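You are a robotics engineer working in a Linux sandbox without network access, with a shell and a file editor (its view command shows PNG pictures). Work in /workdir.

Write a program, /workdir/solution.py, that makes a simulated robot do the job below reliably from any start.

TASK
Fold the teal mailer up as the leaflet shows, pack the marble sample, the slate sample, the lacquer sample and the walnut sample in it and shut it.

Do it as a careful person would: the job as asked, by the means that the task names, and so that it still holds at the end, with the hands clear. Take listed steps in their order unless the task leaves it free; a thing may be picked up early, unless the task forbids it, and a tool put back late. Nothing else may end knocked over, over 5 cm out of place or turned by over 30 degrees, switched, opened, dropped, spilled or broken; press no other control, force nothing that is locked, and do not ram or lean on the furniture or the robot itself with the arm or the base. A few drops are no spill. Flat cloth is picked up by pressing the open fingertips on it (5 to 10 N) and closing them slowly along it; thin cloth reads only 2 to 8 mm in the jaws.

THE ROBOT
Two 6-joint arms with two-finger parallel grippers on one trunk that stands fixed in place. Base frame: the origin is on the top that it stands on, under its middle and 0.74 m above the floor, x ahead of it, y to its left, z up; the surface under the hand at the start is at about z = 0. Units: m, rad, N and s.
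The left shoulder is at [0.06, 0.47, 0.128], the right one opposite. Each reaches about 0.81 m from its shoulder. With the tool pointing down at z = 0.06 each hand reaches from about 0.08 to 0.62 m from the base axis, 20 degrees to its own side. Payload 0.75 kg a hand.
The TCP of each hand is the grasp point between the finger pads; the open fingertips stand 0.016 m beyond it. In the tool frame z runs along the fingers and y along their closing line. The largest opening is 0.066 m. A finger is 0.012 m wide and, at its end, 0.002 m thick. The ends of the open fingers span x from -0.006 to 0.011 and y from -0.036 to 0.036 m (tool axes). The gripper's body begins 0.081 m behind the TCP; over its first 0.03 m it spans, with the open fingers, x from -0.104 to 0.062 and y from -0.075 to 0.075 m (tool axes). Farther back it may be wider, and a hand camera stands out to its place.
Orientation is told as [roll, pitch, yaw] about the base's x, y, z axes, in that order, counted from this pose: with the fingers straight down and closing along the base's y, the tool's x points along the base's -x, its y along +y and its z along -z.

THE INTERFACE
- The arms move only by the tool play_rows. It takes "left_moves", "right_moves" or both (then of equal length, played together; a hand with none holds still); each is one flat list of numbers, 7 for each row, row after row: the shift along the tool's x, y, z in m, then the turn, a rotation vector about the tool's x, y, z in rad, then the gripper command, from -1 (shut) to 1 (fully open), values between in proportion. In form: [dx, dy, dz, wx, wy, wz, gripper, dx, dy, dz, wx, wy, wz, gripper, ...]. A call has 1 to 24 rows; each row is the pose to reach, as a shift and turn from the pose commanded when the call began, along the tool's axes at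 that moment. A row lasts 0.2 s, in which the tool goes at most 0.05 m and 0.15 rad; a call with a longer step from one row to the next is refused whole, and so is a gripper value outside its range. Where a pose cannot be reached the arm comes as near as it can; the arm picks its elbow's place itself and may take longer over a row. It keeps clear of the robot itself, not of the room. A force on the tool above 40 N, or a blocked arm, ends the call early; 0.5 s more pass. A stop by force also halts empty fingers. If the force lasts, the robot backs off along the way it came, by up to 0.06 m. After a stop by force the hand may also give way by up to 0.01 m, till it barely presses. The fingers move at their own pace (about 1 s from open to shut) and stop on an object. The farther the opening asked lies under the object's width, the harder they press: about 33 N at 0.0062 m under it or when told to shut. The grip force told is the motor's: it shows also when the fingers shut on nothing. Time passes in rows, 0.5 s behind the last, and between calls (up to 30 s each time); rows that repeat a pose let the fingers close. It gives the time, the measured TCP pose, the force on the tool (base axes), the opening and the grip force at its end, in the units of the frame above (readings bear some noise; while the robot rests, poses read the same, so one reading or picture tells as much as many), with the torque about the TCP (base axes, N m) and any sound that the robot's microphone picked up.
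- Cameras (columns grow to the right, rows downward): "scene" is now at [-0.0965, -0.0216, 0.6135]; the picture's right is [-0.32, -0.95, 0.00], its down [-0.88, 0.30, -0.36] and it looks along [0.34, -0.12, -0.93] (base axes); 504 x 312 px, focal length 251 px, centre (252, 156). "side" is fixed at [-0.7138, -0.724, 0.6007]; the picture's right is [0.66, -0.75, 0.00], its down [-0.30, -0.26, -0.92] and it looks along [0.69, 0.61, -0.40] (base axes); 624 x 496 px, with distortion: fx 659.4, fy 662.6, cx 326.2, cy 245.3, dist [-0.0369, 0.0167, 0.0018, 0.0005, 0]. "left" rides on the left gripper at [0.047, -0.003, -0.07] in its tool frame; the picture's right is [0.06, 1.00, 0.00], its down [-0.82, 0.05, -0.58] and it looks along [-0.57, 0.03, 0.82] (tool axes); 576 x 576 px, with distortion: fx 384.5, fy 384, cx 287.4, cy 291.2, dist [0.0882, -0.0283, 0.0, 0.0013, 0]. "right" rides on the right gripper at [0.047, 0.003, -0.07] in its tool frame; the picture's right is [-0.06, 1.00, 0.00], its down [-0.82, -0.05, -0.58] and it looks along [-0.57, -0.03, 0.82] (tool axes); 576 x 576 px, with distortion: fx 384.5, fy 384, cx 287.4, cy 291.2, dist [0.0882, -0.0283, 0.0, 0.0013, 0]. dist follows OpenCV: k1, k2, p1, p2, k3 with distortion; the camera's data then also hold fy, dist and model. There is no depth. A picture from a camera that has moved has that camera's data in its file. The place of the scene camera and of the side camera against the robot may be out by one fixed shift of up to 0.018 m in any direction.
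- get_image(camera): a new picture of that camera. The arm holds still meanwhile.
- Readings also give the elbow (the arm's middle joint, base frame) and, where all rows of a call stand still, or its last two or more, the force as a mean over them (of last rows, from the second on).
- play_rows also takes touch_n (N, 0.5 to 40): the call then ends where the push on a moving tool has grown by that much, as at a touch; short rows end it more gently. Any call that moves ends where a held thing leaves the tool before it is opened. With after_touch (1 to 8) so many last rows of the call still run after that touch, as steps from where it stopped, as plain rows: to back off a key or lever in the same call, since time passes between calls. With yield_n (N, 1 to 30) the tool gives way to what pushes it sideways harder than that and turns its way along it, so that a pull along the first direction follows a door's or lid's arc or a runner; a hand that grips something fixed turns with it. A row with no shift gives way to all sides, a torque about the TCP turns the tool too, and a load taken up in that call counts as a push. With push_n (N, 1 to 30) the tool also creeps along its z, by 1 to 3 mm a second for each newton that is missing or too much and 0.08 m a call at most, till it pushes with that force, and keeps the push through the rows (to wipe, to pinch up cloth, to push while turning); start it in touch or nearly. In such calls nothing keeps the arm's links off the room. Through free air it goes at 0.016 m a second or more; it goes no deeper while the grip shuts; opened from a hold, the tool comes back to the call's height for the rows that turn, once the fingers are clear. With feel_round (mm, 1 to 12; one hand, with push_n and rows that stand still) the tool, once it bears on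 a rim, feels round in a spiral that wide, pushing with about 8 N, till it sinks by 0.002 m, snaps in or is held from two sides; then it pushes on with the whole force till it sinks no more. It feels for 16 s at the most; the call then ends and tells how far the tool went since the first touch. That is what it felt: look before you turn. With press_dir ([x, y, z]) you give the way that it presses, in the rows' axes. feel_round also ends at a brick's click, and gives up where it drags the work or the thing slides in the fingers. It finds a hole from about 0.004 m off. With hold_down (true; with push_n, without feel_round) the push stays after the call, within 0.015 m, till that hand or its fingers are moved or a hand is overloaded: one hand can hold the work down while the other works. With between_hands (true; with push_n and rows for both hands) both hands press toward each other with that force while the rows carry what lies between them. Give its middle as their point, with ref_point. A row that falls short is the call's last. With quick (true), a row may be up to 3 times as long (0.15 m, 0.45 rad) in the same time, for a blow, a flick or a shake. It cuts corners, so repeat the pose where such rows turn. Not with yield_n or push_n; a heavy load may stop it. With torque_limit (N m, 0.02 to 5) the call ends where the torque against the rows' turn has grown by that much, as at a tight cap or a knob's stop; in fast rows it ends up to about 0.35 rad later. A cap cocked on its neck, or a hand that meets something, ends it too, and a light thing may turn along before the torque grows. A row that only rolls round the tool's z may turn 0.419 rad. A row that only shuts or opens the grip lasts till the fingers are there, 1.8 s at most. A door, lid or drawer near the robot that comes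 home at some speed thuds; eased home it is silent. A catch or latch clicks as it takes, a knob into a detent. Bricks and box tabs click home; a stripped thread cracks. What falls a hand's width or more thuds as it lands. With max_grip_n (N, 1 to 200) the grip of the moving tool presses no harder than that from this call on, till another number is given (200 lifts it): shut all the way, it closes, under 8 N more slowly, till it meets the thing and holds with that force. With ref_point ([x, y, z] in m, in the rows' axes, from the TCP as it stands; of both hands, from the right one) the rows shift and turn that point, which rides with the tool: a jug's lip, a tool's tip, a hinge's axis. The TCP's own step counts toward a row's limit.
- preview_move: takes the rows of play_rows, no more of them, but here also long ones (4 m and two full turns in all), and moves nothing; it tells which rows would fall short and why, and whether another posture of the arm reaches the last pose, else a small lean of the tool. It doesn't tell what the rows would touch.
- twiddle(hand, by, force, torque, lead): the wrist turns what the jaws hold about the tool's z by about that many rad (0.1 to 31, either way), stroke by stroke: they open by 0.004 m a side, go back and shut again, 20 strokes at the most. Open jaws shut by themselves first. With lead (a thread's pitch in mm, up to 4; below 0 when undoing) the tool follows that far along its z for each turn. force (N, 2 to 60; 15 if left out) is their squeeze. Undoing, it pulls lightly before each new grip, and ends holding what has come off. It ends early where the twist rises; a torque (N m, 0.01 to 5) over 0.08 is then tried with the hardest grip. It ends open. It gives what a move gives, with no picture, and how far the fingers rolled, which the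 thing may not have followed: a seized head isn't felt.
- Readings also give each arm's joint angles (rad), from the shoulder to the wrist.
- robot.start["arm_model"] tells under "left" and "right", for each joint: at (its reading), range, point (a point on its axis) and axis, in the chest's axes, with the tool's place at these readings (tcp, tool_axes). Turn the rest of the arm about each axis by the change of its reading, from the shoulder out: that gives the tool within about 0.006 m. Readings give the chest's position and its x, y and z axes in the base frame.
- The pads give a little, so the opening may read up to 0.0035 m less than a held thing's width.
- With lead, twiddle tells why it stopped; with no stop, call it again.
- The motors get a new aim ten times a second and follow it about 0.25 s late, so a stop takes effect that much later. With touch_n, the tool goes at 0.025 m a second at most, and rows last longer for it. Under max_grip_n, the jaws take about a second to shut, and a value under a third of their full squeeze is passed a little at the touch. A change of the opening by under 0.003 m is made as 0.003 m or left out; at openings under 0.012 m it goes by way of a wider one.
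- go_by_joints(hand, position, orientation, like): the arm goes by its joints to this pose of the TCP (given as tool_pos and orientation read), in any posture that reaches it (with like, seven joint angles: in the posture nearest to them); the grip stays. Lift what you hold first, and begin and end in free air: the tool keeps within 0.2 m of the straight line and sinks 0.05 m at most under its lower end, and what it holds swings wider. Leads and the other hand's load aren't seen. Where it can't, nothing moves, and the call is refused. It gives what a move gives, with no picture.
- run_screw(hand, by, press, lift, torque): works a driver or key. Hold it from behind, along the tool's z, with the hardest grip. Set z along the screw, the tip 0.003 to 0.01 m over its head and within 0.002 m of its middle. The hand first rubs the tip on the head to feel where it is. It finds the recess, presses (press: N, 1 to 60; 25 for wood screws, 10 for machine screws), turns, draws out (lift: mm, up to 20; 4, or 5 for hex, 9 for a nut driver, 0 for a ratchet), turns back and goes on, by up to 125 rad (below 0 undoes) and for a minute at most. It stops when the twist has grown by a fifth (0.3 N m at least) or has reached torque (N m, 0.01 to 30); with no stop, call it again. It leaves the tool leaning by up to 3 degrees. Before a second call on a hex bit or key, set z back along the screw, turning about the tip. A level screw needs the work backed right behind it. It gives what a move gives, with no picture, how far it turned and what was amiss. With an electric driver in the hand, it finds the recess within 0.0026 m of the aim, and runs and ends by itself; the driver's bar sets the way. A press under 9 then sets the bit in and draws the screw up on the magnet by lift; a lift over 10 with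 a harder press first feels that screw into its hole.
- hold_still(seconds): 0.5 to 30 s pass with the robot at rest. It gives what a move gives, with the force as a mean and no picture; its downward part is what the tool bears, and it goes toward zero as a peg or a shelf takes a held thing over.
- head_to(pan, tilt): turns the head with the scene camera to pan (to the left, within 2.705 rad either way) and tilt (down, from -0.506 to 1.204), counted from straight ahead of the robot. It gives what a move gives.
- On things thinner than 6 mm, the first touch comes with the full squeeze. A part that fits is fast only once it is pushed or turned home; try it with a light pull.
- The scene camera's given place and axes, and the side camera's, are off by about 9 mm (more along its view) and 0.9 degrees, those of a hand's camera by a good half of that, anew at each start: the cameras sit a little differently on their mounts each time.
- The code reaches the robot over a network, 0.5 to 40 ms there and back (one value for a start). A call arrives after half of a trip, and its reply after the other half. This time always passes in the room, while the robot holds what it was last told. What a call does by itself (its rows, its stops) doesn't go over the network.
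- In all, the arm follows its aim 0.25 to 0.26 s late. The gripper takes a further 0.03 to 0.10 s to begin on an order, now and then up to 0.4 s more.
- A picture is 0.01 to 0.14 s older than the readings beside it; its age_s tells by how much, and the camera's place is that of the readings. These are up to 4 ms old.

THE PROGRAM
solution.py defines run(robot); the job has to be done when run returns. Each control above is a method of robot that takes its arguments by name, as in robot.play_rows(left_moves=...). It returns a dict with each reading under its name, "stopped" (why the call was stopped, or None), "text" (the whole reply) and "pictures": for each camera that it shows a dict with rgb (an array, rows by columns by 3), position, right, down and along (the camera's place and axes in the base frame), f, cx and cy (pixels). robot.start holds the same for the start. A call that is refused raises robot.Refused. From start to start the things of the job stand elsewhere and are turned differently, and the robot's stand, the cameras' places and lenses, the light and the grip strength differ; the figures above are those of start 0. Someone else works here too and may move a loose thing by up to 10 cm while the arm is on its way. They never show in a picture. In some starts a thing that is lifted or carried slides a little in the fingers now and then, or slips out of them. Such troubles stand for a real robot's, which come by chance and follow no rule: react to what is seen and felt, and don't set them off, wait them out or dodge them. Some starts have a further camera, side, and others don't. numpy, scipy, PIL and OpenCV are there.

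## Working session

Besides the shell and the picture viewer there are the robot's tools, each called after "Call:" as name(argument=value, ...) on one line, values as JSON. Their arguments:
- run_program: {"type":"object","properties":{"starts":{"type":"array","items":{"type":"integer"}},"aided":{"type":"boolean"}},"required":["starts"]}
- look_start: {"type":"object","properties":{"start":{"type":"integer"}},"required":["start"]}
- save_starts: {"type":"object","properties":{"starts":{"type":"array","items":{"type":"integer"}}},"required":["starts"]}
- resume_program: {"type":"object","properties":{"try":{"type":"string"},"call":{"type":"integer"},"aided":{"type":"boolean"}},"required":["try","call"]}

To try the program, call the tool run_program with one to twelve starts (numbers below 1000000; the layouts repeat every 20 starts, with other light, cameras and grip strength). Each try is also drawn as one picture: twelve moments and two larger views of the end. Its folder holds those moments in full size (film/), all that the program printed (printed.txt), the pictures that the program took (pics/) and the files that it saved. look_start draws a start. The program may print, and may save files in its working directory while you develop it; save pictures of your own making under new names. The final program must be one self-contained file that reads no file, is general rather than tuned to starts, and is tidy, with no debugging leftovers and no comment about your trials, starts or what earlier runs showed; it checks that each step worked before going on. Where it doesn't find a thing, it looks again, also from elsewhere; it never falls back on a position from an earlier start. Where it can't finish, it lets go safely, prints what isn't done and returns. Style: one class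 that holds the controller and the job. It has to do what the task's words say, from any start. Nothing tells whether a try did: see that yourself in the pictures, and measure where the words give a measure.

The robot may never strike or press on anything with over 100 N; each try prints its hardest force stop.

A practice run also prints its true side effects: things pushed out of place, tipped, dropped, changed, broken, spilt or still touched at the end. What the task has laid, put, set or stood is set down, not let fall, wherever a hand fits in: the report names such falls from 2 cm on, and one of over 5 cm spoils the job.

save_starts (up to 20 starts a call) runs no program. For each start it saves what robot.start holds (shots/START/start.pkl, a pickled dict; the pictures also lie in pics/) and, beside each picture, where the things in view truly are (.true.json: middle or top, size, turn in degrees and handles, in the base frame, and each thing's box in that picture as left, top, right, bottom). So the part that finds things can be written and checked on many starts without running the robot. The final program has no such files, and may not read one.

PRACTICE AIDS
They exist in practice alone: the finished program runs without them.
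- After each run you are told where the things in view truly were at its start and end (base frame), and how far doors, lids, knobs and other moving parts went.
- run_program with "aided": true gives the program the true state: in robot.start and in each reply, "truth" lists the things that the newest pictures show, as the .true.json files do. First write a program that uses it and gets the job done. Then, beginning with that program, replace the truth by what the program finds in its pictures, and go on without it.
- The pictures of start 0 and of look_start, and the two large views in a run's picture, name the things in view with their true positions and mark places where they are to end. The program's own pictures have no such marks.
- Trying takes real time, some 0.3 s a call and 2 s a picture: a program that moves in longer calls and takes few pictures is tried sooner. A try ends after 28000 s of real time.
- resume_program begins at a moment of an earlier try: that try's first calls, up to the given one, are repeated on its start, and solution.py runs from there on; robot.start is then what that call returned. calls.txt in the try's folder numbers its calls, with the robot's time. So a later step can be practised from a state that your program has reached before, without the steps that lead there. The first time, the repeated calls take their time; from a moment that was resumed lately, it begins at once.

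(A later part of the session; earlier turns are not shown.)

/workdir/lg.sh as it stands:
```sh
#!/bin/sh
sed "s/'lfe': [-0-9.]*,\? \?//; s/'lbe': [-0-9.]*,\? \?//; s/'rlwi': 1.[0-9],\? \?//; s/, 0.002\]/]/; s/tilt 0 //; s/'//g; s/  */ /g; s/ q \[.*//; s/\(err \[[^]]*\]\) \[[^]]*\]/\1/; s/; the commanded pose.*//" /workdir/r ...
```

```bash
cd /workdir/dev; cat model1.py aid1.py job2.py
```

```text
CARD = .003
SIDE = {'left': 1, 'right': -1}

def panels():
    both = lambda half: half + [(u, -v) for u, v in half[::-1]]
    table = {
        'base': (None, (0, 0), Y, both([(61.5, 98.3), (-61.3, 98.3)])),
        'front wall': ('base', (-61.3, 0), Y, both([(-61.3, 95), (-124, 95), (-124, 11), (-117, 8), (-113, 2)])),
        'back wall': ('base', (61.5, 0), -Y, both([(124.6, 95), (61.5, 95)])),
        'lid': ('back wall', (124.6, 0), -Y, both([(244.1, 87), (124.6, 87)])),
        'tuck flap': ('lid', (244.1, 0), -Y, both([(302, 65), (299.5, 74), (293, 80.5), (284, 83), (244.1, 83)]))}
    ear = [(122, 95), (120.5, 129), (107, 152), (64.5, 152), (64.5, 95)]
    for side, k in SIDE.items():
        for name, parent, v, outline in (
                ('front ear', 'front wall', 95, [(-u, v) for u, v in ear[::-1]]),
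                ('back ear', 'back wall', 95, ear),
                ('lid wing', 'lid', 87, [(238, 87), (220, 141), (177, 141), (160, 131), (147, 120), (136, 108), (128, 95), (127, 87)]),
                ('outer wall', 'base', 98.3, [(62, 98.3), (62, 161.3), (-62, 161.3), (-62, 98.3)]),
                ('wall top', side + ' outer wall', 161.3, [(60, 161.3), (60, 168.1), (-60, 168.1), (-60, 161.3)]),
                ('inner wall', side + ' wall top', 168.1, [(59, 168.1), (56, 226), (-56, 226), (-59, 168.1)])):
            table[side + ' ' + name] = (parent, (0, k * v), k * X, [(u, k * v) for u, v in outline[::k]])
    return {name: SimpleNamespace(parent=parent, hinge=A([u, v, 1.5]) / 1000, axis=axis, outline=A(outline) / 1000)
            for name, (parent, (u, v), axis, outline) in table.items()}

PANELS = panels()

def unfold(place, angles):
    frames = {'base': place}
    for name, p in PANELS.items():
        if p.parent: frames[name] = frames[p.parent] @ turn(p.axis, rad(angles.get(name, 0.)), p.hinge)
    return frames

def sides(outline, count=20):
    hull = cv2.convexHull(np.float32(outline))[:, 0].astype(float); edge = np.roll(hull, -1, 0) - hull
    normal = edge[:, ::-1] * (1, -1) / np.linalg.norm(edge, axis=1)[:, None]
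    return np.resize(np.c_[normal, -(normal * hull).sum(1)], (count, 3))

BORDERS = A([sides(p.outline) for p in PANELS.values()])

def balls(opening):
    fingers = [(4, k * (opening * 500 + y), z, r) for k in (1, -1) for y, z, r in ((1, 10, 7), (4, -6, 12), (8, -25, 18), (12, -48, 25))]
    rail = [(0, y, -80, 23) for y in range(-60, 61, 20)]
    return A(fingers + rail + [(44, 0, -72, 22), (-100, 0, -118, 42), (-62, 0, -120, 35)] + [(0, 0, z, 44) for z in (-120, -155, -190)]) / 1000

def to_segment(points, a, b):
    t = np.clip((points - a) @ (b - a) / ((b - a) @ (b - a)), 0, 1)
    return np.linalg.norm(points - a - t[:, None] * (b - a), axis=1)
import builtins, pickle, os
np.set_printoptions(precision=4,suppress=True,linewidth=200)
_log=open('log.txt','w'); _rec=open('rec.pkl','wb')
def print(*a): builtins.print(*a,file=_log,flush=True)
CAL={0:{'left':[5.79,-1.42,2.98,-26.11,4.34,28.68],'right':[4.56,2.76,-5.64,-19.31,18.48,-22.24]}}
class Aid(Core):
    def __init__(s,robot,resume=None):
        s.n=0; s.T={t['name']:t for t in robot.start.get('truth',[])}
        if resume:
            d=pickle.load(open('/workdir/runs/%s/state_%s.pkl'%resume,'rb')); s.__dict__.update(d); s.robot=robot
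        else:
            Core.__init__(s,robot)
            for h in HANDS: s.arm[h].offset=A(CAL[0][h])/1000; s.resync(h)
    def called(s):
        s.n+=1
        for l in s.last['text'].split('\n'):
            if re.search('sound|click|heard|thud',l) and l is not getattr(s,'heard',0) and (l,s.last['time_s'])!=getattr(s,'heard',0): print('   SOUND',s.last['time_s'],l[:150]); s.heard=(l,s.last['time_s'])
        for h in HANDS:
            a=s.arm[h]; pickle.dump((s.n,h,s.joints(h),a.q,a.slack,a.load,getattr(a,'lead',0),s.last[h+'_wrist_force'],s.last[h+'_moment']),_rec); _rec.flush()
    def mark(s,name):
        s.wait(0.5)
        d={k:v for k,v in s.__dict__.items() if k!='robot'}; d['last']={k:v for k,v in s.last.items() if k!='pictures'}
        pickle.dump(d,open('state_%s.pkl'%name,'wb')); print('MARK',name,'call',s.n,'t',s.last['time_s'])
    def show(s,h,tag=''):
        T=s.where(h); e=gap(s.arm[h].goal,T)
        print(tag,h[0],'tip',at(inv(s.B),at(T,TIP))*1000//.1/10,'err',(e[:3]*1000).round(1),deg(e[3:]).round(1),'F',s.last[h+'_wrist_force'],'w',s.last[h+'_grip_width'],'q',s.arm[h].q.round(2))
    def tr(s,tag='',cams=('scene',)):
        T={}
        for c in cams:
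            r=s.robot.get_image(camera=c); s.called()
            for t in r['truth']: T[t['name']]=t
        s.T.update(T); s.ang={n[12:]:t['now'] for n,t in s.T.items() if 'now' in t and 'mailer' in n}
        m=s.T['teal mailer']
        if 'teal mailer' in T:
            s.B=pose(spin(Z*rad(m['yaw']+90)),[*m['centre'][:2],0])
            F=unfold(np.eye(4),s.ang); P=[((0,0),m['centre'])]
            for n,p in PANELS.items():
                t=T.get('teal mailer '+n)
                if t and n not in('base',) and 'ear' not in n and 'wing' not in n and (p.parent=='base' or 'teal mailer '+p.parent in T and abs(s.ang.get(p.parent,0))<1): P.append((at(F[n],p.hinge)[:2],t['pivot']))
            a=A([complex(*p[0]) for p in P]); b=A([complex(*p[1][:2]) for p in P])
            r=((b-b.mean())*np.conj(a-a.mean())).sum()+.001*np.exp(1j*rad(m['yaw']+90)); r/=abs(r); o=b.mean()-r*a.mean()
            s.B=pose(spin(Z*np.angle(r)),[o.real,o.imag,0])
        print('TR',tag,'t',s.last['time_s'],m['centre'] if 'teal mailer' in T else '?',round(deg(rotvec(s.B)[2]),1),'tilt',m.get('tilt'),{''.join(w[:2] if w in('wall','wing') else w[0] for w in n[12:].split()):t['now'] for n,t in T.items() if 'now' in t and 'mailer' in n and abs(t['now'])>0.5})
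    def head(s,pan,tilt):
        s.last=s.robot.head_to(pan=pan,tilt=tilt); s.called()
    def press(s,h,goal,force):
        """down onto a surface at goal, then bear on it"""
        s.go(h,shift(Z*.012)@goal,exact=True)
        s.go(h,shift(-Z*.001)@goal,step=.005,load=[0,0,-6]); s.show(h,'touch')
        z=s.where(h)[2,3]-goal[2,3]
        s.go(h,shift(Z*z)@goal,load=[0,0,-force],hold=1); s.show(h,'press')
        return z
CREASE = 2.4
WIDE = .06
def touching(point, normal, tilt, heading, roll, opening=0.):
    T = hand(point, tilt, heading, roll); n = -T[:3, :3].T @ normal
    return T @ shift(-A([.006 * np.tanh(3 * n[0]), (opening / 2 + .002) * np.tanh(3 * n[1]), 0]))
class Job(Aid):
    def look(s, tag='', cams=('scene',)): s.tr(tag, cams)
    def body(s, h, q, opening):
        a = s.arm[h]; T = s.fk(h, q)[0]; parts = balls(opening)
        elbow = at(turn(a.axis[0], q[0] - a.zero[0], a.point[0]) @ turn(a.axis[1], q[1] - a.zero[1], a.point[1]), a.point[2])
        return np.r_[at(T, parts[:, :3]), np.linspace(at(T, -.2 * Z), elbow, 8)], np.r_[parts[:, 3], [.04] * 8]
    def surroundings(s, h):
        frames = A([inv(F) for F in unfold(s.B, s.ang).values()]); o = HANDS[h == 'left']
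        others, sizes = s.body(o, s.arm[o].q + s.arm[o].offset, s.arm[o].opening); foot = s.arm[h].point[0]
        def room(q, opening):
            P, r = s.body(h, q, opening); x, y, z = P.T
            local = P @ frames[:, :3, :3].transpose(0, 2, 1) + frames[:, None, :3, 3]
            outside = (local[:, :, :2] @ BORDERS[:, :, :2].transpose(0, 2, 1) + BORDERS[:, None, :, 2]).max(2).clip(0)
            own = np.hypot(x - foot[0], y - foot[1]); own[-6:] = 1
            distances = [np.hypot(outside, local[:, :, 2] - CARD / 2).min(0), z - .06 * (abs(y - .2) > .32), to_segment(P, 0 * Z, A([-.1, 0, .6])) - .05,
                         np.maximum(.39 + .35 * z - x, np.maximum(z - .27, abs(y - .13) - .33)), np.maximum(own - .07, z - .16),
                         (np.linalg.norm(P[:, None] - others, axis=2) - sizes).min(1) - .01]
            return min((np.min(distances, 0) - r).min(), (2.75 - q[2]) * .2, (q[4] - .05) * .2)
        return room
    def travel(s, h, goal, opening=0., retreat=.04 * Z, approach=.04 * Z):
        a = s.arm[h]; s.go(h, shift(retreat) @ a.goal, load=(0, 0, 0), exact=None)
        start, end = a.q + a.offset, s.posture(h, shift(approach) @ goal); room = s.surroundings(h); width = max(opening, a.opening)
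        pace = A([12, 12, 10, 7, 7, 6]); lo, hi = a.range.T; ends = [min(room(q, width), .03) for q in (start, end)]
        def route(vias):
            knots = [start, *np.clip(vias, lo + .1, hi - .1), end]
            return np.concatenate([np.linspace(p, q, 2 + int(max(abs(q - p) * pace)))[1:] for p, q in zip(knots, knots[1:])])
        def cost(vias):
            path = route(vias); k = np.arange(1, len(path) + 1) * .008
            wanted = np.minimum(np.minimum(ends[0] + k, ends[1] + k[::-1] - .008), .03)
            return (np.maximum(wanted - [room(q, width) for q in path], 0) ** 2).sum() * 1e4 + .01 * len(path)
        best = np.linspace(start, end, 4)[1:3]; least = cost(best); chance = np.random.default_rng(0)
        for trial in range(250):
            if least < .01 * len(route(best)) + .15: break
            vias = best + chance.normal(size=(chance.integers(1, 3), 6)) * (.25, .25, .25, .4, .3, .6) * chance.random()
            if (value := cost(vias)) < least: best, least = vias, value
        print('route', h, 'cost %.2f trials %d rows %d ends' % (least, trial, len(route(best))), A(ends).round(3))
        return s.play(**{h: [(s.fk(h, q)[0], opening, (0, 0, 0)) for q in route(best)]})
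    def bear(s, h, goal, force):
        s.go(h, shift(Z * .012) @ goal, exact=True)
        s.go(h, shift(-Z * .001) @ goal, step=.005, load=(0, 0, -6))
        z = s.where(h)[2, 3] - goal[2, 3]
        s.lean_on(h, force)
        return z
    def lean_on(s, h, force):
        a = s.arm[h]; a.q = s.joints(h); a.goal = s.where(h); a.trim = np.zeros(6); load = min(force, 6)
        a.slack = -np.tanh(s.fk(h, a.q + a.offset)[1][2] / .02)
        while True:
            s.play(**{h: [(a.goal, None, (0, 0, -load))]}); felt = np.linalg.norm(s.last[h + '_wrist_force'])
            if load >= force or felt > 29: break
            load = min(force, load + 6, load + (33 - felt) / 1.3)
        s.show(h, 'lean %.0f' % load)
    def hold(s, h, u, v, tilt, heading, force=15, roll=-90, opening=WIDE, travel=True, **way):
        goal = s.B @ touching(mm(u, v, 3), Z, tilt, heading, roll, opening)
        if travel: s.travel(h, goal, opening, **way)
        s.bear(h, goal, force)
    def slide(s, target, hands=HANDS, force=8, tries=3):
        before = {h: s.arm[h].load.copy() for h in hands}
        for _ in range(tries):
            if len(hands) == 1: target = pose(s.B[:3, :3], target[:3, 3])
            d = gap(s.B, target)
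            if np.linalg.norm(d[:2]) < .009 and abs(d[5]) < .06: break
            end = blend(s.B, target, 1.2); paths = {}
            n = 2 + int(max(np.linalg.norm(d[:3]) / .012, abs(d[5]) / .05))
            for h in hands:
                G = inv(s.B) @ shift(gap(s.arm[h].goal, s.where(h))[:3] * (1, 1, 0)) @ s.arm[h].goal
                way = at(end @ G, TIP) - at(s.B @ G, TIP); way /= max(np.linalg.norm(way), .01)
                paths[h] = [(blend(s.B, end, k / n) @ G, None, force * (.6 * way - Z)) for k in range(1, n + 1)] + [(end @ G, None, -force * Z)]
            s.play(**paths); s.look('slid')
            for h in hands: s.show(h, 'slid')
        for h in hands: s.lean_on(h, -before[h][2])
    def pry(s, h, name, edge, tilt, heading, roll, push, top, travel=True):
        p = PANELS[name]; inward = np.cross(p.axis, Z); radius = (p.hinge - edge) @ inward + .003 * ('inner' in name); R = s.B[:3, :3]
        P = lambda point: s.B @ hand(point, tilt, heading, roll, -(JAW / 2 + .001) * np.cos(rad(roll)))
        start = P(edge - inward * .012)
        if travel: s.travel(h, start, JAW)
        z = s.bear(h, start, 5)
        s.go(h, P(edge + Z * z), step=.005, load=R @ (push * inward - 5 * Z)); s.show(h, 'slid')
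        rows = []
        for t in rad(np.arange(0, top + 1, 2.)):
            out, up = -inward * np.cos(t) + Z * np.sin(t), inward * np.sin(t) + Z * np.cos(t)
            rows.append((P(edge + Z * z + (inward + out) * radius), None, R @ (-push * out + .2 * push * up * min(1, 3 * t))))
        s.play(**{h: rows}); s.show(h, 'pried'); s.look('pried', ('scene', h))
        s.go(h, shift(R @ (-inward * .025)) @ s.arm[h].goal, load=(0, 0, 0), exact=None)
        return z
    def ear_grip(s, B, wall, ear, slant, finger=0.):
        F = unfold(B, {'back wall': wall, 'right back ear': ear})['right back ear']
        return F @ tool(mm(104, -113, 1.5), A([-np.sin(rad(slant)), np.cos(rad(slant)), 0]), Z, TIP + Y * finger)
    def raise_back_wall(s):
        s.go('left', s.arm['left'].goal, load=(0, 0, -15))
        s.pry('right', 'right back ear', mm(92, -152, 0), 49, 112, 0, 5, 52); s.look('off', ('scene', 'right'))
        if s.ang['right back ear'] < 10: return
        w = JAW; P = lambda v: s.B @ hand(mm(104, v, 4), 47, 112, 0, -w / 2 - .001)
        s.go('right', P(-170), w, exact=True); s.go('right', P(-122), step=.008)
        s.go('right', s.ear_grip(s.B, 0, 52, 15, -w / 2 - .002), step=.008)
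        s.play(right=[(s.ear_grip(s.B, 0, 52, 15, -k * (w / 2 + .002)), w * k, None) for k in (.85, .7, .55, .4, .25, .1, 0, 0, 0)]); s.show('right', 'grip')
        s.mark('gripped')
        s.turn_by_ear()
    def swing_wall(s, first, last, rest, way, end=None, force=None):
        left, right = [], []; start = s.B; end = start if end is None else end; holder = inv(start) @ s.arm['left'].goal
        drag = gap(start, end)[:3]; drag /= max(np.linalg.norm(drag), .02)
        n = 3 + int(max(abs(last - first) / 5, np.linalg.norm(gap(start, end)[:3]) / .01))
        for k in np.linspace(0, 1, n):
            t = first + (last - first) * k; B = blend(start, end, k); F = unfold(B, {'back wall': t})['back wall']
            left.append((B @ holder, None, force and force * (.6 * drag * (k < 1) - Z)))
            push = CREASE * .19 * rad(np.clip(t - rest, 0, .43 * t + 6)) / .052 * np.interp(t, [125, 150], [1, 1.3])
            right.append((s.ear_grip(B, t, *ramp(t, way)), None, push * (F[:3, 2] - .5 * F[:3, 0]) + 2 * drag * (k < 1)))
        s.play(right=right, **({'left': left} if force else {})); s.B = end; s.show('right', 'swung %d' % last)
    def turn_by_ear(s):
        s.swing_wall(0, 90, 0, [(0, 52, 15), (15, 46, 20), (30, 34, 26), (45, 16, 33), (60, 0, 37), (75, -12, 40), (90, -20, 42)]); s.look('90', ('scene', 'right'))
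        way = [(50, 3, 35), (90, -20, 42), (141, -26, 46), (158, -41, 42)]
        s.swing_wall(90, 52, 50, way)
        s.swing_wall(52, 52, 50, way, place(.205, .205, 0), 7); s.look('carried')
        s.hold('left', -108, -50, 44, 0, 12, 180, 0); s.look('held'); s.mark('held')
        s.overfold()
    def overfold(s):
        way = [(50, 3, 35), (90, -20, 42), (141, -26, 46), (158, -41, 42)]
        s.swing_wall(52, 156, 50, way); s.look('157', ('scene', 'right'))
        s.wait(9); s.show('right'); s.show('left'); s.look('dwelt', ('scene', 'right'))
        s.swing_wall(156, 92, 95, [(90, -15, 40), (157, -41, 42)]); s.look('back')
        s.play(right=[(s.ear_grip(s.B, 90, e, 38), None, (0, 0, 0)) for e in range(-10, 60, 8)]); s.wait(4); s.show('right'); s.look('ear')
        s.play(right=[(s.ear_grip(s.B, 90, e, 38), None, (0, 0, 0)) for e in (46, 38, 30)])
        s.go('right', s.arm['right'].goal, .03, hold=2); s.look('open', ('scene', 'right'))
        s.go('right', s.arm['right'].goal @ shift(-Z * .05)); s.go('right', shift(-Y * .05) @ s.arm['right'].goal, 0); s.look('released', ('scene', 'right'))
    def pusher(s, name, spot, knots, angle):
        F = unfold(np.eye(4), {**s.ang, name: angle})[name]
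        local = at(F, mm(*spot, 0)); local[2] = max(local[2], .006)
        return s.B @ touching(local, -F[:3, 2], *ramp(angle, knots))
    def crease(s, h, name, spot, knots, start, target, top):
        p = PANELS[name]; radius = abs((p.hinge - mm(*spot, 0)) @ np.cross(p.axis, Z)); length = np.ptp(p.outline @ p.axis[:2])
        for attempt in range(3):
            rest = s.ang[name]
            def row(t, bend):
                normal = unfold(s.B, {**s.ang, name: t})[name][:3, 2]
                return s.pusher(name, spot, knots, t), None, normal * CREASE * length * rad(np.clip(bend, 0, .42 * t + 5)) / radius
            s.play(**{h: [row(t, t - rest) for t in np.linspace(start, top, 2 + int((top - start) / 6))]})
            s.insist(h); s.wait(5); s.insist(h); s.wait(4); s.show(h, 'dwelt'); s.look('at %.0f' % top, ('scene', h))
            start = .63 * top - 12
            s.play(**{h: [row(t, t - start - 8) for t in np.linspace(top, start, 9)]}); s.look('rest ' + name, ('scene', h))
            if s.ang[name] > target - 3 or s.ang[name] < target - 25 or s.arm[HANDS[h == 'left']].load[2] == 0: return
            top += (target - s.ang[name]) / .63
    def front_wall(s):
        s.slide(place(.25, .21, 0), ['left'])
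        s.hold('right', 5, -112, 42, 85, 22, 0, 0, approach=mm(0, -40, 40)); s.look('held')
        s.pry('left', 'front wall', mm(-124, -72, 0), 54, -6, 180, 9, 50); s.look('front off', ('scene', 'left'))
        if s.ang['front wall'] < 5: return
        knots = [(0, 45, -6, 180), (100, 45, -6, 180), (146, 32, -6, 180), (160, 28, -6, 180)]; spot = (-113, -72)
        s.go('left', shift(s.B[:3, :3] @ mm(-22, 0, 0)) @ s.pusher('front wall', spot, knots, 5), 0, exact=True)
        s.crease('left', 'front wall', spot, knots, 5, 85, 145)
        s.go('left', shift(s.B[:3, :3] @ mm(-30, 0, 50)) @ s.arm['left'].goal)
    def grip_front(s):
        goal = s.B @ hand(mm(-61.3, 52, 33), 12, -90, 90)
        s.travel('left', goal, .05, approach=.06 * Z); s.go('left', goal, exact=True); s.go('left', goal, 0, hold=4); s.show('left', 'gripped')
        s.lean_on('left', 15); s.look('front gripped')
    EARS = {'right back ear': [(10, 41, 83, -197), (140, 42, 66, -175)], 'right front ear': [(-28, 38, 109, -165), (125, 38, 89, -195)]}
    def fold_ear(s, h, end):
        name = '%s %s ear' % (h, end); k = SIDE[h]; knots = s.EARS[name]; R = s.B[:3, :3]
        spot = (79.5 if end == 'back' else -79.5, k * 138); start = s.ang[name] - 22
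        goal = s.pusher(name, spot, knots, start); away = R @ mm(0, k * 35, 10)
        s.travel(h, shift(away) @ goal, 0, R @ mm(0, k * 25, 25), R @ mm(0, k * 10, 15))
        s.go(h, shift(away) @ goal); s.go(h, goal, exact=True); s.show(h, 'behind')
        s.crease(h, name, spot, knots, start, 87, 148 if end == 'back' else 138)
    def roller(s, h, outer, top, inner, reach, tilt, forward, opening, inward, down):
        k = SIDE[h]; way = lambda t: A([0, k * np.cos(rad(t)), np.sin(rad(t))]); hinge = mm(-20, k * 98.3, 1.5)
        total = outer + top + inner; normal = way(total + 90)
        point = hinge + .063 * way(outer) + .0068 * way(outer + top) + reach / 1000 * way(total) - .0015 * normal
        point -= normal * (58 - reach) / 1000 * np.tan(rad(max(0, 110 - tilt - total)))
        closing = lean(tilt + 90, -90 * k); opening /= 1000
        if outer == 90: opening = min(opening, ((hinge - point)[1] * k + .002) / abs(closing[1])) if tilt < 54 else opening
        along = lean(tilt, -90 * k) * np.cos(rad(forward)) + X * np.sin(rad(forward))
        return s.B @ tool(point, along, closing, TIP + Y * opening / 2), opening, s.B[:3, :3] @ A([0, -k * inward, -down])
    RAISE = A([(0, 0, 36, 46, 44, 0, 0, 0, 0), (0, 6, 42, 46, 45, 0, 0, 1, 0), (20, 11, 50, 44, 45, 0, 0, 1.5, 0), (50, 12, 52, 42, 45, 0, 0, 2, 1), (70, 12, 52, 42, 45, 0, 0, 2, 1)])
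    CORNER = A([(22, 0, 26, 4, 48, 0, 10, 0, 0), (45, 2, 26, 4, 52, 0, 22, 1, 0), (70, 4, 28, 4, 55, 0, 24, 2, 0), (90, 10, 30, 4, 55, 0, 24, 5, 2), (90, 45, 35, 4, 55, 0, 24, 9, 9), (90, 70, 35, 4, 55, 0, 24, 7, 16),
              (90, 90, 35, 7, 55, 0, 23, 5, 20)])
    PINCH = A([(90, 90, 35, 7, 55, 0, 23, 5, 20), (90, 88, 42, 20, 40, 18, 66, 4, 4), (90, 85, 55, 38, 12, 26, 66, 3, 2), (90, 85, 78, 38, 4, 26, 66, 2, 2), (90, 90, 90, 38, 2, 26, 66, 0, 3)])
    def stroke(s, h, way, watch=True):
        for a, b in zip(way, way[1:]):
            ok = s.play(**{h: [s.roller(h, *(a + (b - a) * t)) for t in np.linspace(0, 1, 7)[1:]]})
            if watch: s.show(h, str(b[:4])); s.look('', ('scene', h))
    def side_wall(s, h):
        k = SIDE[h]; R = s.B[:3, :3]
        under = s.B @ hand(mm(-20, k * 212, 8), 45, -90 * k)
        s.travel(h, shift(R @ mm(0, k * 25, 0)) @ under, 0, R @ mm(-20, k * 10, 0)); s.go(h, shift(R @ mm(0, k * 25, 0)) @ under, exact=True); s.go(h, under, step=.008)
        s.stroke(h, s.RAISE, False); s.wait(3); s.look('raised')
        s.go(h, s.roller(h, 15, 0, 26, 42, 45, 0, 0, 0, 0)[0], step=.02, load=(0, 0, 0)); s.look('released')
        first, opening, _ = s.roller(h, *s.CORNER[0]); s.go(h, shift(R @ mm(0, k * 10, 0)) @ first, opening); s.go(h, first, exact=True); s.mark('half')
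        s.stroke(h, s.CORNER); s.wait(8); s.look('dwelt', ('scene', h)); s.mark('corner')
        s.stroke(h, s.PINCH)
        s.go(h, s.arm[h].goal, 0, hold=4, load=(0, 0, 0)); s.show(h, 'pinched'); s.look('pinched', ('scene', h))
    def nudge(s, h):
        k = SIDE[h]; name = h + ' lid wing'; R = s.B[:3, :3]
        def behind(wall):
            F = unfold(np.eye(4), {**s.ang, 'back wall': wall})[name]
            return s.B @ touching(at(F, mm(185, k * 120, -3)), -F[:3, 2], 62, -k * 78, 180)
        first = s.ang['back wall'] - 7; away = R @ mm(0, k * 40, 0)
        s.travel(h, shift(away) @ behind(first), 0, approach=away / 2); s.go(h, behind(first), exact=None)
        s.go(h, behind(94), step=.015, hold=3); s.look('nudged')
        s.go(h, behind(78), step=.008); s.go(h, shift(away) @ behind(78)); s.look('let be')
```

```bash
cd /workdir/dev; cat mk.sh dry.sh; for f in exp40.py exp45.py exp47.py exp49.py; do echo "--- $f"; cat $f; done; echo; cat plan.py p12.py; cat fake.py
```

```text
#!/bin/sh
cd /workdir/dev; cat core1.py model1.py aid1.py job2.py "$@" > ../solution.py
#!/bin/sh
./mk.sh $1; ALL=1 python3 fake.py 2>&1 | python3 -c "
import sys,re
last=None
for l in sys.stdin:
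    l=l.rstrip()
    if l.startswith('CLEAR'):
        head=' '.join(l.split()[2:3]); its=[m for m in re.findall(r'[lr](?:arm)?[:/][^=]*=-?\d+',l.split(head,1)[1]) if not re.match('[lr]:f[+-]/',m) or int(m.split('=')[1])<-4]
        if not its: continue
        l=head+' '+' '.join(its)
    if l!=last: print(l[:170])
    last=l
" | head -${2:-40}
--- exp40.py
def run(robot):
    s=Job(robot,('034_start0','held')); s.overfold(); s.mark('raised')
    s.front_wall(); s.mark('front')
    s.grip_front(); s.mark('upright')
    s.fold_ear('right','back'); s.mark('rbe')
    s.fold_ear('right','front'); s.mark('ears')
FAKE={'157':{'back wall':150,'right back ear':-40},'back':{'back wall':92,'right back ear':-15},'ear':{'back wall':90,'right back ear':54},'open':{'right back ear':28},'slid':{'B':(.26,.21,0),'back wall':84,'left back ear':-17},'front off':{'front wall':20},'rest front wall':{'front wall':85,'right front ear':-7,'left front ear':-7},'front gripped':{'front wall':90},'rest right back ear':{'right back ear':80},'rest right front ear':{'right front ear':80}}
--- exp45.py
def run(robot):
    s=Job(robot,('040_start0','upright')); s.look('start'); h='right'; a=s.arm[h]
    s.fold_ear(h,'back'); s.fold_ear(h,'front'); s.mark('ears')
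    s.pry('right','right inner wall',mm(-25,-226,0),49,90,0,5,64); s.look('side off',('scene','right'))
    s.slide(place(.27,.19,0),['left']); s.mark('pried')
    s.nudge('right'); s.mark('nudged')
    s.side_wall('right'); s.mark('pinched')
    s.options={'max_grip_n':14}; s.lean_on(h,6); s.options={}
    for f in (12,18):
        s.play(right=[(a.goal,None,(0,0,-f))]*2); s.show(h,'push %d'%f); s.look('',('scene',h))
FAKE={'start':{'B':(.259,.208,0)},'slid':{'B':(.27,.19,0)},'side off':{'right inner wall':25},'nudged':{'back wall':90},'let be':{'back wall':86},'rest right front ear':{'right front ear':88},'rest right back ear':{'right back ear':88}}
--- exp47.py
def run(robot):
    s=Job(robot,('046_start0','nudged')); s.look('start'); h='right'; a=s.arm[h]
    s.side_wall('right'); s.mark('pinched')
    s.wait(3); s.look('',('scene',h))
FAKE={'raised':{'right outer wall':70,'right wall top':12,'right inner wall':52},'released':{'right outer wall':36,'right wall top':0,'right inner wall':26}}
--- exp49.py
def run(robot):
    s=Job(robot,('048_start0','pinched')); s.look('start'); h='right'; a=s.arm[h]
    a.q=s.joints(h); a.goal=s.where(h); G=a.goal
    for dz,f in ((.004,4),(.008,6),(.012,8)):
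        s.play(right=[(shift(Z*dz)@G,None,(0,0,f))]*2); s.show(h,'lift %d'%f); s.look('',('scene',h))
    for dz,f in ((.008,0),(.006,-8),(.004,-14)):
        s.play(right=[(shift(Z*dz)@G,None,(0,0,f))]*2); s.show(h,'push %d'%f); s.look('',('scene',h))
    s.play(right=[(shift(Z*.008)@G,None,(0,0,0))]*2); s.mark('pushed')
    s.go('right',s.where(h),.05,hold=2); s.look('let go',('scene','right'))

import pickle,numpy as np,cv2
from scipy.spatial import ConvexHull
exec(open('/workdir/dev/core1.py').read()+open('/workdir/dev/model1.py').read())
np.set_printoptions(precision=2,suppress=True,linewidth=200)
class _R: start=pickle.load(open('/workdir/shots/0/start.pkl','rb'))
C=Core(_R)
def box(x,y,z): return A([[a,b,c] for a in x for b in y for c in z])
def hand_parts(w):
    P={}
    for k,n in((1,'f+'),(-1,'f-')):
        P[n]=np.r_[box((-.001,.011),(k*w/2,k*(w/2+.002)),(.016,)),box((-.026,.030),(k*(w/2+.002),k*(w/2+.024)),(-.046,)),box((-.02,.02),(k*(w/2+.003),k*(w/2+.022)),(-.069,))]
    P['rail']=box((-.02,.02),(-.075,.075),(-.092,-.069))
    P['cube']=box((.02,.06),(-.011,.011),(-.085,-.06))
    P['body']=box((-.035,.035),(-.035,.035),(-.225,-.089))
    P['d405']=np.r_[box((-.125,-.06),(-.03,.03),(-.145,-.1)),box((-.104,),(-.03,.03),(-.083,)),box((-.03,),(-.02,.02),(-.13,-.11))]
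    return P
_H={}
def hulls(w):
    w=round(w,3)
    if w not in _H:
        _H[w]={}
        for n,p in hand_parts(w).items():
            h=ConvexHull(p); e=np.unique(h.equations.round(5),axis=0)
            E={tuple(sorted((s[i],s[j]))) for s in h.simplices for i,j in((0,1),(1,2),(0,2))}
            pts=np.concatenate([np.linspace(p[a],p[b],2+int(np.linalg.norm(p[a]-p[b])/.02)) for a,b in E])
            _H[w][n]=(e,pts,p,h.simplices)
    return _H[w]
def cloud(outline):
    o=(outline*1000).astype(np.float32); g=np.mgrid[o[:,0].min():o[:,0].max():7,o[:,1].min():o[:,1].max():7].reshape(2,-1).T
    g=A([p for p in g if cv2.pointPolygonTest(o,(float(p[0]),float(p[1])),False)>0]).reshape(-1,2)
    e=np.concatenate([np.linspace(a,b,2+int(np.linalg.norm(a-b)/4)) for a,b in zip(o,np.roll(o,1,0))])
    g=np.r_[g,e]/1000; return np.c_[g,np.full(len(g),.0015)]
CLOUD={n:cloud(p.outline) for n,p in PANELS.items()}
def segd(P,a,b):
    t=np.clip((P-a)@(b-a)/((b-a)@(b-a)),0,1); return np.linalg.norm(P-a-t[:,None]*(b-a),axis=1)
def env(P,keep=0):
    d={'mast':segd(P,A([0,0,0.]),A([-.10,0,.6])).min()-.03-keep,'foot':np.maximum(np.hypot(P[:,0],P[:,1])-.05,P[:,2]-.06).min(),
       'leaf':np.maximum(np.maximum((.39+.35*P[:,2]-P[:,0])*.94,P[:,2]-.27),np.maximum(P[:,1]-.46,-.2-P[:,1])).min()}
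    for y in(.47,-.47):
        r=np.hypot(P[:,0]-.06,P[:,1]-y); d['base%d'%np.sign(y)]=np.minimum(np.maximum(r-.11,P[:,2]-.03),np.maximum(r-.075,P[:,2]-.16)).min()
    return d
def check(B,ang,hands,skip=(),seeds={}):
    """hands: {h:(T,w)}; returns list of (clearance mm, what), joints"""
    F=unfold(B,ang); out=[]; W={}; Q={}
    cl={n:at(F[n],c) for n,c in CLOUD.items()}
    for h,(T,w) in hands.items():
        H=hulls(w); Ti=inv(T); loc={n:at(Ti,c) for n,c in cl.items()}
        seed=seeds.get(h)
        if seed is None:
            sh=C.arm[h].point[0]; best=None
            az=np.arctan2(*(at(T,-.2*Z)-sh)[1::-1])*C.arm[h].axis[0][2]
            for r in(-2,0,2):
                q,e=C.ik(h,T,A([az,.2,1.9,0,1.,r])); k=e*1e3+abs(q[3])+(q[4]<0)*.5
                if best is None or k<best[0]: best=k,q
            seed=best[1]
        q,e=C.ik(h,T,seed); Q[h]=q
        if e>.001: out.append((-e*1000,h[0]+':ik'))
        lim=np.minimum(q-C.arm[h].range[:,0],C.arm[h].range[:,1]-q); out.append((lim.min()*100,h[0]+':lim%d'%lim.argmin()))
        out.append(((2.7-q[2])*100,h[0]+':fold')); out.append(((.606-np.linalg.norm(at(T,-.2*Z)-C.arm[h].point[1]))*1000,h[0]+':reach'))
        W[h]=np.concatenate([at(T,v[1]) for v in H.values()])
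        for pn,(e,pts,_,_) in H.items():
            P=at(T,pts)
            if pn[0]=='f': P=P[pts[:,2]<.002]
            out.append((P[:,2].min()*1000,f'{h[0]}:{pn}/table'))
            for n,L in loc.items():
                if pn[0]=='f':
                    if (h,n) in skip or n=='base': continue
                    L=L[np.linalg.norm(L-TIP,axis=1)>.008]
                out.append((((L@e[:,:3].T+e[:,3]).max(1).min()-.0015)*1000,f'{h[0]}:{pn}/{n}'))
        out+=[(v*1000,f'{h[0]}/{n}') for n,v in env(W[h],.035).items()]
        a=C.arm[h]; T2=np.eye(4)
        for i in range(2): T2=T2@turn(a.axis[i],q[i]-a.zero[i],a.point[i])
        el=at(T2,a.point[2]); wr=at(T,-.2*Z); W[h+'arm']=(el,wr); arm=np.linspace(el,wr,12)
        out+=[(v*1000-35,f'{h[0]}arm/{n}') for n,v in env(arm,.025).items() if n!='base%d'%SIDE[h]]
        out+=[(segd(c,el,wr).min()*1000-35,f'{h[0]}arm/{n}') for n,c in cl.items() if n in('lid','tuck flap') or 'wing' in n]
        out.append((segd(W[h],a.point[1],el).min()*1000-35,h[0]+'/upper'))
    if len(hands)==2:
        for h,o in(HANDS,HANDS[::-1]):
            L=at(inv(hands[h][0]),W[o])
            out+=[((L@e[:,:3].T+e[:,3]).max(1).min()*1000-15,f'{h[0]}:{pn}/hand') for pn,(e,*_) in hulls(hands[h][1]).items()]
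            out.append((segd(W[o],*W[h+'arm']).min()*1000-50,h[0]+'arm/hand'))
    return sorted(out),Q
def boxenv(B,ang):
    F=unfold(B,ang); o=[]
    for n,c in CLOUD.items():
        P=at(F[n],c)
        o+=[(v*1000,f'{n}/{k}') for k,v in env(P).items() if k=='leaf' or P[:,2].max()>.008]
    return sorted(o)
def fmt(o,n=4): return ' '.join('%s=%.0f'%(w,d) for d,w in o[:n])
def place(x,y,yaw): return pose(spin(Z*rad(yaw)),(x,y,0))
def draw(B,ang,hands,views=((200,35),(270,10),(180,89))):
    F=unfold(B,ang); polys=[]
    for n,p in PANELS.items(): polys.append((at(F[n],np.c_[p.outline,0*p.outline[:,0]+.0015]),(150,150,20)))
    for h,(T,w) in hands.items():
        for pn,(e,pts,p,S) in hulls(w).items(): polys+=[(at(T,p[s]),(70,70,200) if h=='left' else (70,160,70)) for s in S]
    ims=[]
    for az,el in views:
        d=-A([np.cos(rad(el))*np.cos(rad(az)),np.cos(rad(el))*np.sin(rad(az)),np.sin(rad(el))]); r=unit(np.cross(d,Z)); dn=np.cross(d,r); c=B[:3,3]+Z*.08
        im=np.full((330,400,3),255,np.uint8)
        for P,col in sorted(polys,key=lambda x:-(x[0].mean(0)@d)+(x[0][:,2].max()<.004)*-1):
            n=np.cross(P[1]-P[0],P[2]-P[0]); k=.6+.4*abs(n@unit([.3,.5,.8]))/(np.linalg.norm(n)+1e-12)
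            px=(np.c_[(P-c)@r,(P-c)@dn]*620+[200,165]).astype(np.int32); cv2.fillPoly(im,[px],[int(v*k) for v in col])
            if len(P)>3: cv2.polylines(im,[px],True,(0,0,0))
        ims.append(im)
    return np.hstack(ims)
def grab(p,tilt,heading,roll=0,spot=TIP):
    """roll 0: closing line in the tilt plane with +y up; 90: camera cube below"""
    z=lean(tilt,heading); up=lean(tilt+90,heading); T=tool(A(p)/1000,z,up,spot); return turn(z,rad(roll),A(p)/1000)@T
def on(name,ang,u,v,z=0): return at(unfold(np.eye(4),ang)[name],A([u,v,1.5+z])/1000)*1000
def run(tag,B,steps,skip=(),n=3):
    print(tag); seeds={}
    for label,ang,hands in steps:
        o,Q=check(B,ang,{h:(B@T,w) for h,(T,w) in hands.items()},skip=skip,seeds=seeds); seeds=Q
        print('  ',label,*[h[0]+str(q.round(1)) for h,q in Q.items()],fmt(o,n),'|',fmt(boxenv(B,ang),1))
def score(B,steps,skip,cap=30):
    seeds={}; tot=0; worst=(999,'')
    for label,ang,hands in steps:
        o,Q=check(B,ang,{h:(B@T,w) for h,(T,w) in hands.items()},skip=skip,seeds=seeds)
        o=[x for x in o if not(x[1][2:4] in('f+','f-') and x[1].endswith('table'))]
        for h,q in Q.items():
            o.append(((abs(q[4])-.2)*150,h[0]+':sing'))
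            if h in seeds: o.append(((1.6-abs(q-seeds[h]).max())*50,h[0]+':jump'))
        seeds=Q; o.sort(); worst=min(worst,(o[0][0],o[0][1]+'@'+str(label))); tot+=sum(np.exp(-np.clip(d,-60,99)/8) for d,w in o[:6])
    return np.log(tot),worst
def search(f,x0s,sig,lo,hi,n=150,rs=0):
    g=np.random.default_rng(rs); res=[]
    c=sorted([(f(A(x,float)),i,A(x,float)) for i,x in enumerate(x0s)])[:2]
    for best,_,x in c:
        k=1.
        for i in range(n):
            y=np.clip(x+g.normal(size=len(x))*sig*k*(g.random(len(x))<.6),lo,hi); r=f(y)
            if r[0]<best[0]: best,x,k=r,y,min(1.5,k*1.3)
            else: k=max(.2,k*.95)
        res.append((round(best[0],2),x.round(0).tolist(),round(best[1][0]),best[1][1]))
    return res
from plan import *
import sys,plan
exec(open('job2.py').read().split('class Job')[0])
side='right'; k=SIDE[side]; wall=sys.argv[1]; d=1 if wall=='back' else -1
B=place(.265,.205,0)
name='%s %s ear'%(side,wall); c=CLOUD[name]; hi=c[(abs(c[:,0])-.0615)>(.8 if d>0 else 1.1)*(abs(c[:,1])-.095)]
e0,e1=(10,140) if d>0 else (-28,125)
def steps(x,es):
    out=[]
    for e in es:
        t=(e-e0)/(e1-e0); ang={'back wall':86,'front wall':90,side+' front ear':-7}; ang[name]=e
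        if wall=='front': ang[side+' back ear']=82
        F=unfold(np.eye(4),ang)[name]
        T=touching(at(F,mm(d*(61.5+18),k*138,0)),-F[:3,2],*(x[:3]*(1-t)+x[3:6]*t))
        out.append((e,ang,{side:(T,0)}))
    return out
def f(x,es=np.linspace(e0,e1,5).round()):
    st=steps(x,es); v,w=score(B,st,[(side,name)]); tot=np.exp(v)
    for e,ang,H in st:
        L=at(inv(H[side][0])@unfold(np.eye(4),ang)[name],hi)
        dd=min((L@hulls(0)[n][0][:,:3].T+hulls(0)[n][0][:,3]).max(1).min() for n in('f+','f-'))*1000-1.5
        tot+=np.exp(-(dd+4)/3); w=min(w,(dd+6,'shaft@%d'%e))
    return np.log(tot),w
g=[(f(A([t,-k*h,r]*2,float),(e0,e1))[0],[t,-k*h,r]*2) for t in(30,45,58) for h in(35,55,75,95) for r in range(-180,180,30)]
g.sort(); seen=[]
for v,x in g:
    if all(abs((x[2]-y[2]+180)%360-180)>50 for y in seen): seen.append(x)
for x in seen[:4]:
    r=search(f,[x],A([5,9,12,5,9,12]),[0,-180,-270,0,-180,-270],[75,180,270,75,180,270],n=220)[0]; print(name,r,flush=True)
import pickle,numpy as np,sys,os
sys.path.insert(0,'/workdir/dev')
from scipy.spatial.transform import Rotation
import plan
os.makedirs('/tmp/fk',exist_ok=True); src=open('/workdir/solution.py').read(); os.chdir('/tmp/fk')
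M={}; exec(compile(src,'solution.py','exec'),M)
J=M['Job']; cur={}
def tr(s,tag='',cams=()):
    cur['s']=s
    if not hasattr(s,'B'): s.B=plan.place(.125,.146,-2.4); s.ang={n:0. for n in plan.PANELS if n!='base'}
    e=M.get('FAKE',{}).get(tag,{}); e=e.pop(0) if isinstance(e,list) else e; s.ang.update({k:v for k,v in e.items() if k!='B'})
    if 'B' in e: s.B=plan.place(*e['B'])
J.tr=tr; J.show=lambda *a,**k:None
class Fake:
    class Refused(Exception): pass
    def __init__(s):
        s.start=pickle.load(open('/workdir/shots/0/start.pkl','rb'))
        s.c=M['Core'](s); s.st=dict(s.start); s.st['text']='time_s: 0'; s.T={h:s.c.read(h) for h in M['HANDS']}; s.q={h:s.c.joints(h) for h in M['HANDS']}; s.w={h:.066 for h in s.T}; s.ready=False
    def head_to(s,**k): return dict(s.st)
    def hold_still(s,seconds): s.st['time_s']+=seconds; return dict(s.st)
    def play_rows(s,**k):
        f=sys._getframe(1); j=f.f_locals['s']; names=[]
        while f and f.f_code.co_name!='run': names.append('%s:%d'%(f.f_code.co_name,f.f_lineno) if f.f_back.f_code.co_name=='run' else f.f_code.co_name); f=f.f_back
        if not s.ready and 'prev' in cur: s.T=cur['prev']; s.q={h:s.c.ik(h,s.T[h],cur['q'][h])[0] for h in s.T}
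        s.ready=True
        T0=dict(s.T); R={h:np.reshape(k[h+'_moves'],(-1,7)) for h in s.T if h+'_moves' in k}; worst={}
        for i in range(len(next(iter(R.values())))):
            for h in R:
                r=R[h][i]; s.T[h]=T0[h]@M['pose'](M['spin'](r[3:6]),r[:3]); s.q[h],e=s.c.ik(h,s.T[h],s.q[h]); s.w[h]=(r[6]+1)*.033
                if e>.003: worst['fakeik']=-e*1000
            if i%2==0 and ('travel' in names or 'swing' in names or os.environ.get('ALL')):
                H={h:(s.c.fk(h,s.q[h]+j.arm[h].offset-j.arm[h].lead*1)[0] if hasattr(j.arm[h],'lead') else s.T[h],s.w[h]) for h in s.T}
                for d,w in plan.check(j.B,j.ang,H,seeds=s.q)[0]:
                    if w[0] in ''.join(h[0] for h in R) or 'hand' in w: worst[w]=min(worst.get(w,99),d)
        bad=sorted((d,w) for w,d in worst.items() if d<6)
        if bad: M['print']('CLEAR',f.f_lineno,'<'.join(names[1:]),plan.fmt(bad,4))
        for h in R:
            q=s.q[h]-j.arm[h].lead*(1 if j.arm[h].load.any() else .9); T=s.c.fk(h,q)[0]
            s.st[h+'_tool_pos']=list(T[:3,3]); s.st[h+'_orientation']=Rotation.from_matrix(T[:3,:3]@np.diag([-1.,1,-1])).as_euler('xyz')
            s.st[h+'_joint angles']=np.insert(q,2,0); s.st[h+"_wrist_force"]=[0,0,0]; s.st[h+"_grip_width"]=max(s.w[h],.0018)
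        s.st['time_s']+=.5+.2*len(R[h])
        return dict(s.st)
init=J.__init__
def init2(s,robot,resume=None):
    init(s,robot,resume); s.robot=robot
    if resume:
        cur['prev']={h:s.arm[h].aim for h in s.arm}; cur['q']={h:s.arm[h].q for h in s.arm}; robot.st.update(s.last)
J.__init__=init2
F=Fake(); M['run'](F); print(open('log.txt').read(),'time',F.st['time_s'])
```

```bash
cd /workdir; ./lg.sh 050; ./lg.sh 049 | tail -30; ls runs/050_start0 runs/050_start0/film; cat runs/050_start0/printed.txt | tail
```

```text
TR start t 387.8 [0.276, 0.193] 0.7 {rfe: 89.6, riwa: 108.8, rowa: 89.9, rwat: 71.3, fwa: 90.5, lowa: 0.9, bwa: 87.0, }
TR let go t 389.4 [0.276, 0.193] 0.7 {rfe: 89.6, riwa: 101.8, rowa: 89.7, rwat: 77.4, fwa: 90.5, lowa: 0.9, bwa: 87.0, }
TR away t 395.4 [0.276, 0.193] 0.7 {rwat: 78.4, fwa: 90.4, riwa: 100.8, rowa: 89.7, rfe: 89.6, lowa: 0.9, l: 0.9}
MARK away call 333 t 396.4
 r tip [-19.1 -92.3 75. ] err [0.7 1.1 1. ] F [1.4, 1.6, -1.9] w 0.0
 r tip [-20.1 -96.6 64.3] err [-0.2 -2.9 -1.6] F [-0.2, 1.3, 3.7] w 0.0
TR t 400.4 [0.276, 0.193] 0.7 {rwat: 80.0, riwa: 99.3, rowa: 89.7, rfe: 89.6, fwa: 90.3, lowa: 0.8, l: 0.9, bwa: 87.0}
 SOUND 401.3 heard: click, click
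push 10 r tip [-19.8 -96.1 64. ] err [ 0.1 -2.5 1.1] F [-1.5, -2.1, 13.2] w 0.0
TR t 401.3 [0.276, 0.193] 0.7 {rwat: 80.4, riwa: 98.8, rowa: 90.3, fwa: 90.2, lowa: 0.8, l: 0.9, bwa: 87.9}
push 18 r tip [-19.7 -96.6 63.9] err [ 0.2 -3. 1. ] F [-1.4, -2.6, 19.2] w 0.0
TR t 402.3 [0.276, 0.193] 0.7 {rwat: 80.5, riwa: 98.8, rowa: 89.6, fwa: 90.2, lowa: 0.8, l: 0.9, bwa: 88.0}
push 26 r tip [-19.6 -96.7 63.8] err [ 0.3 -3.1 0.9] F [-0.2, 4.2, 29.2] w 0.0
TR t 403.2 [0.276, 0.193] 0.7 {rwat: 80.5, riwa: 98.8, rowa: 89.6, fwa: 90.2, lowa: 0.8, l: 0.9, bwa: 88.0}
TR let go t 404.4 [0.276, 0.193] 0.7 {rwat: 80.5, fwa: 90.2, riwa: 98.7, rowa: 89.6, lowa: 0.8, l: 0.9, bwa: 88.0, rbe: 89.5}
MARK pushed call 353 t 405.4
TR inside t 406.5 [0.276, 0.193] 0.7 {fwa: 90.2, rwat: 80.5, rowa: 89.6, l: -3.9, rlwi: -1.5, lowa: 0.8, bwa: 87.6, tf: -1.0}
TR start t 379.3 [0.276, 0.192] 0.7 {rfe: 89.5, riwa: 66.4, rowa: 89.1, rwat: 95.5, fwa: 90.4, rbe: 89.5, bwa: 87.5}
lift 4 r tip [-20.6 -94.3 27. ] err [ 3.7 -3.6 -0.5] F [-1.9, -8.0, 0.5] w 0.0084
TR t 381.0 [0.278, 0.194] 2.0 {rfe: 89.8, riwa: 110.1, rowa: 90.2, rwat: 69.9, fwa: 90.3, rbe: 89.8, }
lift 6 r tip [-25.5 -96.2 27.4] err [ 3. -3.9 -4.1] F [-2.5, -11.3, -9.0] w 0.0084
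TR t 382.0 [0.277, 0.194] 1.6 {rfe: 89.6, riwa: 109.8, rowa: 90.0, rwat: 70.3, fwa: 90.3, rbe: 89.6, }
lift 8 r tip [-25.4 -95.1 33.2] err [ 1.8 -3. -2.3] F [-1.6, -10.0, -11.3] w 0.0084
TR t 382.9 [0.277, 0.193, 0.005] 1.2 tilt 2 {rfe: 89.6, riwa: 111.2, rowa: 90.0, rwat: 68.8, fwa: 90.4, rbe: 89.6, lowa: 2.6, }
push 0 r tip [-25.5 -96.1 28.7] err [ 1.2 -4.2 -2.8] F [1.1, 1.0, -0.4] w 0.0084
TR t 384.0 [0.276, 0.193] 0.9 tilt 1 {rfe: 89.6, riwa: 109.5, rowa: 90.0, rwat: 70.6, fwa: 90.5, rbe: 89.6, lowa: 1.3, }
push -8 r tip [-24.9 -96.2 26.6] err [ 0.6 -4.5 -2.8] F [1.7, 4.1, 13.6] w 0.0084
TR t 384.9 [0.276, 0.193] 0.7 {rfe: 89.6, riwa: 109.1, rowa: 90.0, rwat: 71.0, fwa: 90.5, rbe: 89.6, lowa: 0.9, }
push -14 r tip [-24.2 -95.9 26.5] err [ 0.7 -4.5 -0.9] F [0.6, -1.5, 22.2] w 0.0084
TR t 385.9 [0.276, 0.193] 0.7 {rfe: 89.6, riwa: 108.9, rowa: 90.0, rwat: 71.2, fwa: 90.5, rbe: 89.6, lowa: 0.9, }
MARK pushed call 325 t 387.8
TR let go t 389.4 [0.276, 0.193] 0.7 {rfe: 89.6, riwa: 101.8, rowa: 89.7, rwat: 77.4, fwa: 90.5, rbe: 89.5, lowa: 0.9, }
runs/050_start0:
calls.txt
film
film.png
log.txt
pics
printed.txt
rec.pkl
solution.py
state_away.pkl
state_pushed.pkl

runs/050_start0/film:
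00_378s.png
01_388s.png
02_389s.png
03_389s.png
04_395s.png
05_400s.png
06_401s.png
07_402s.png
08_403s.png
09_403s.png
10_404s.png
11_407s.png
```

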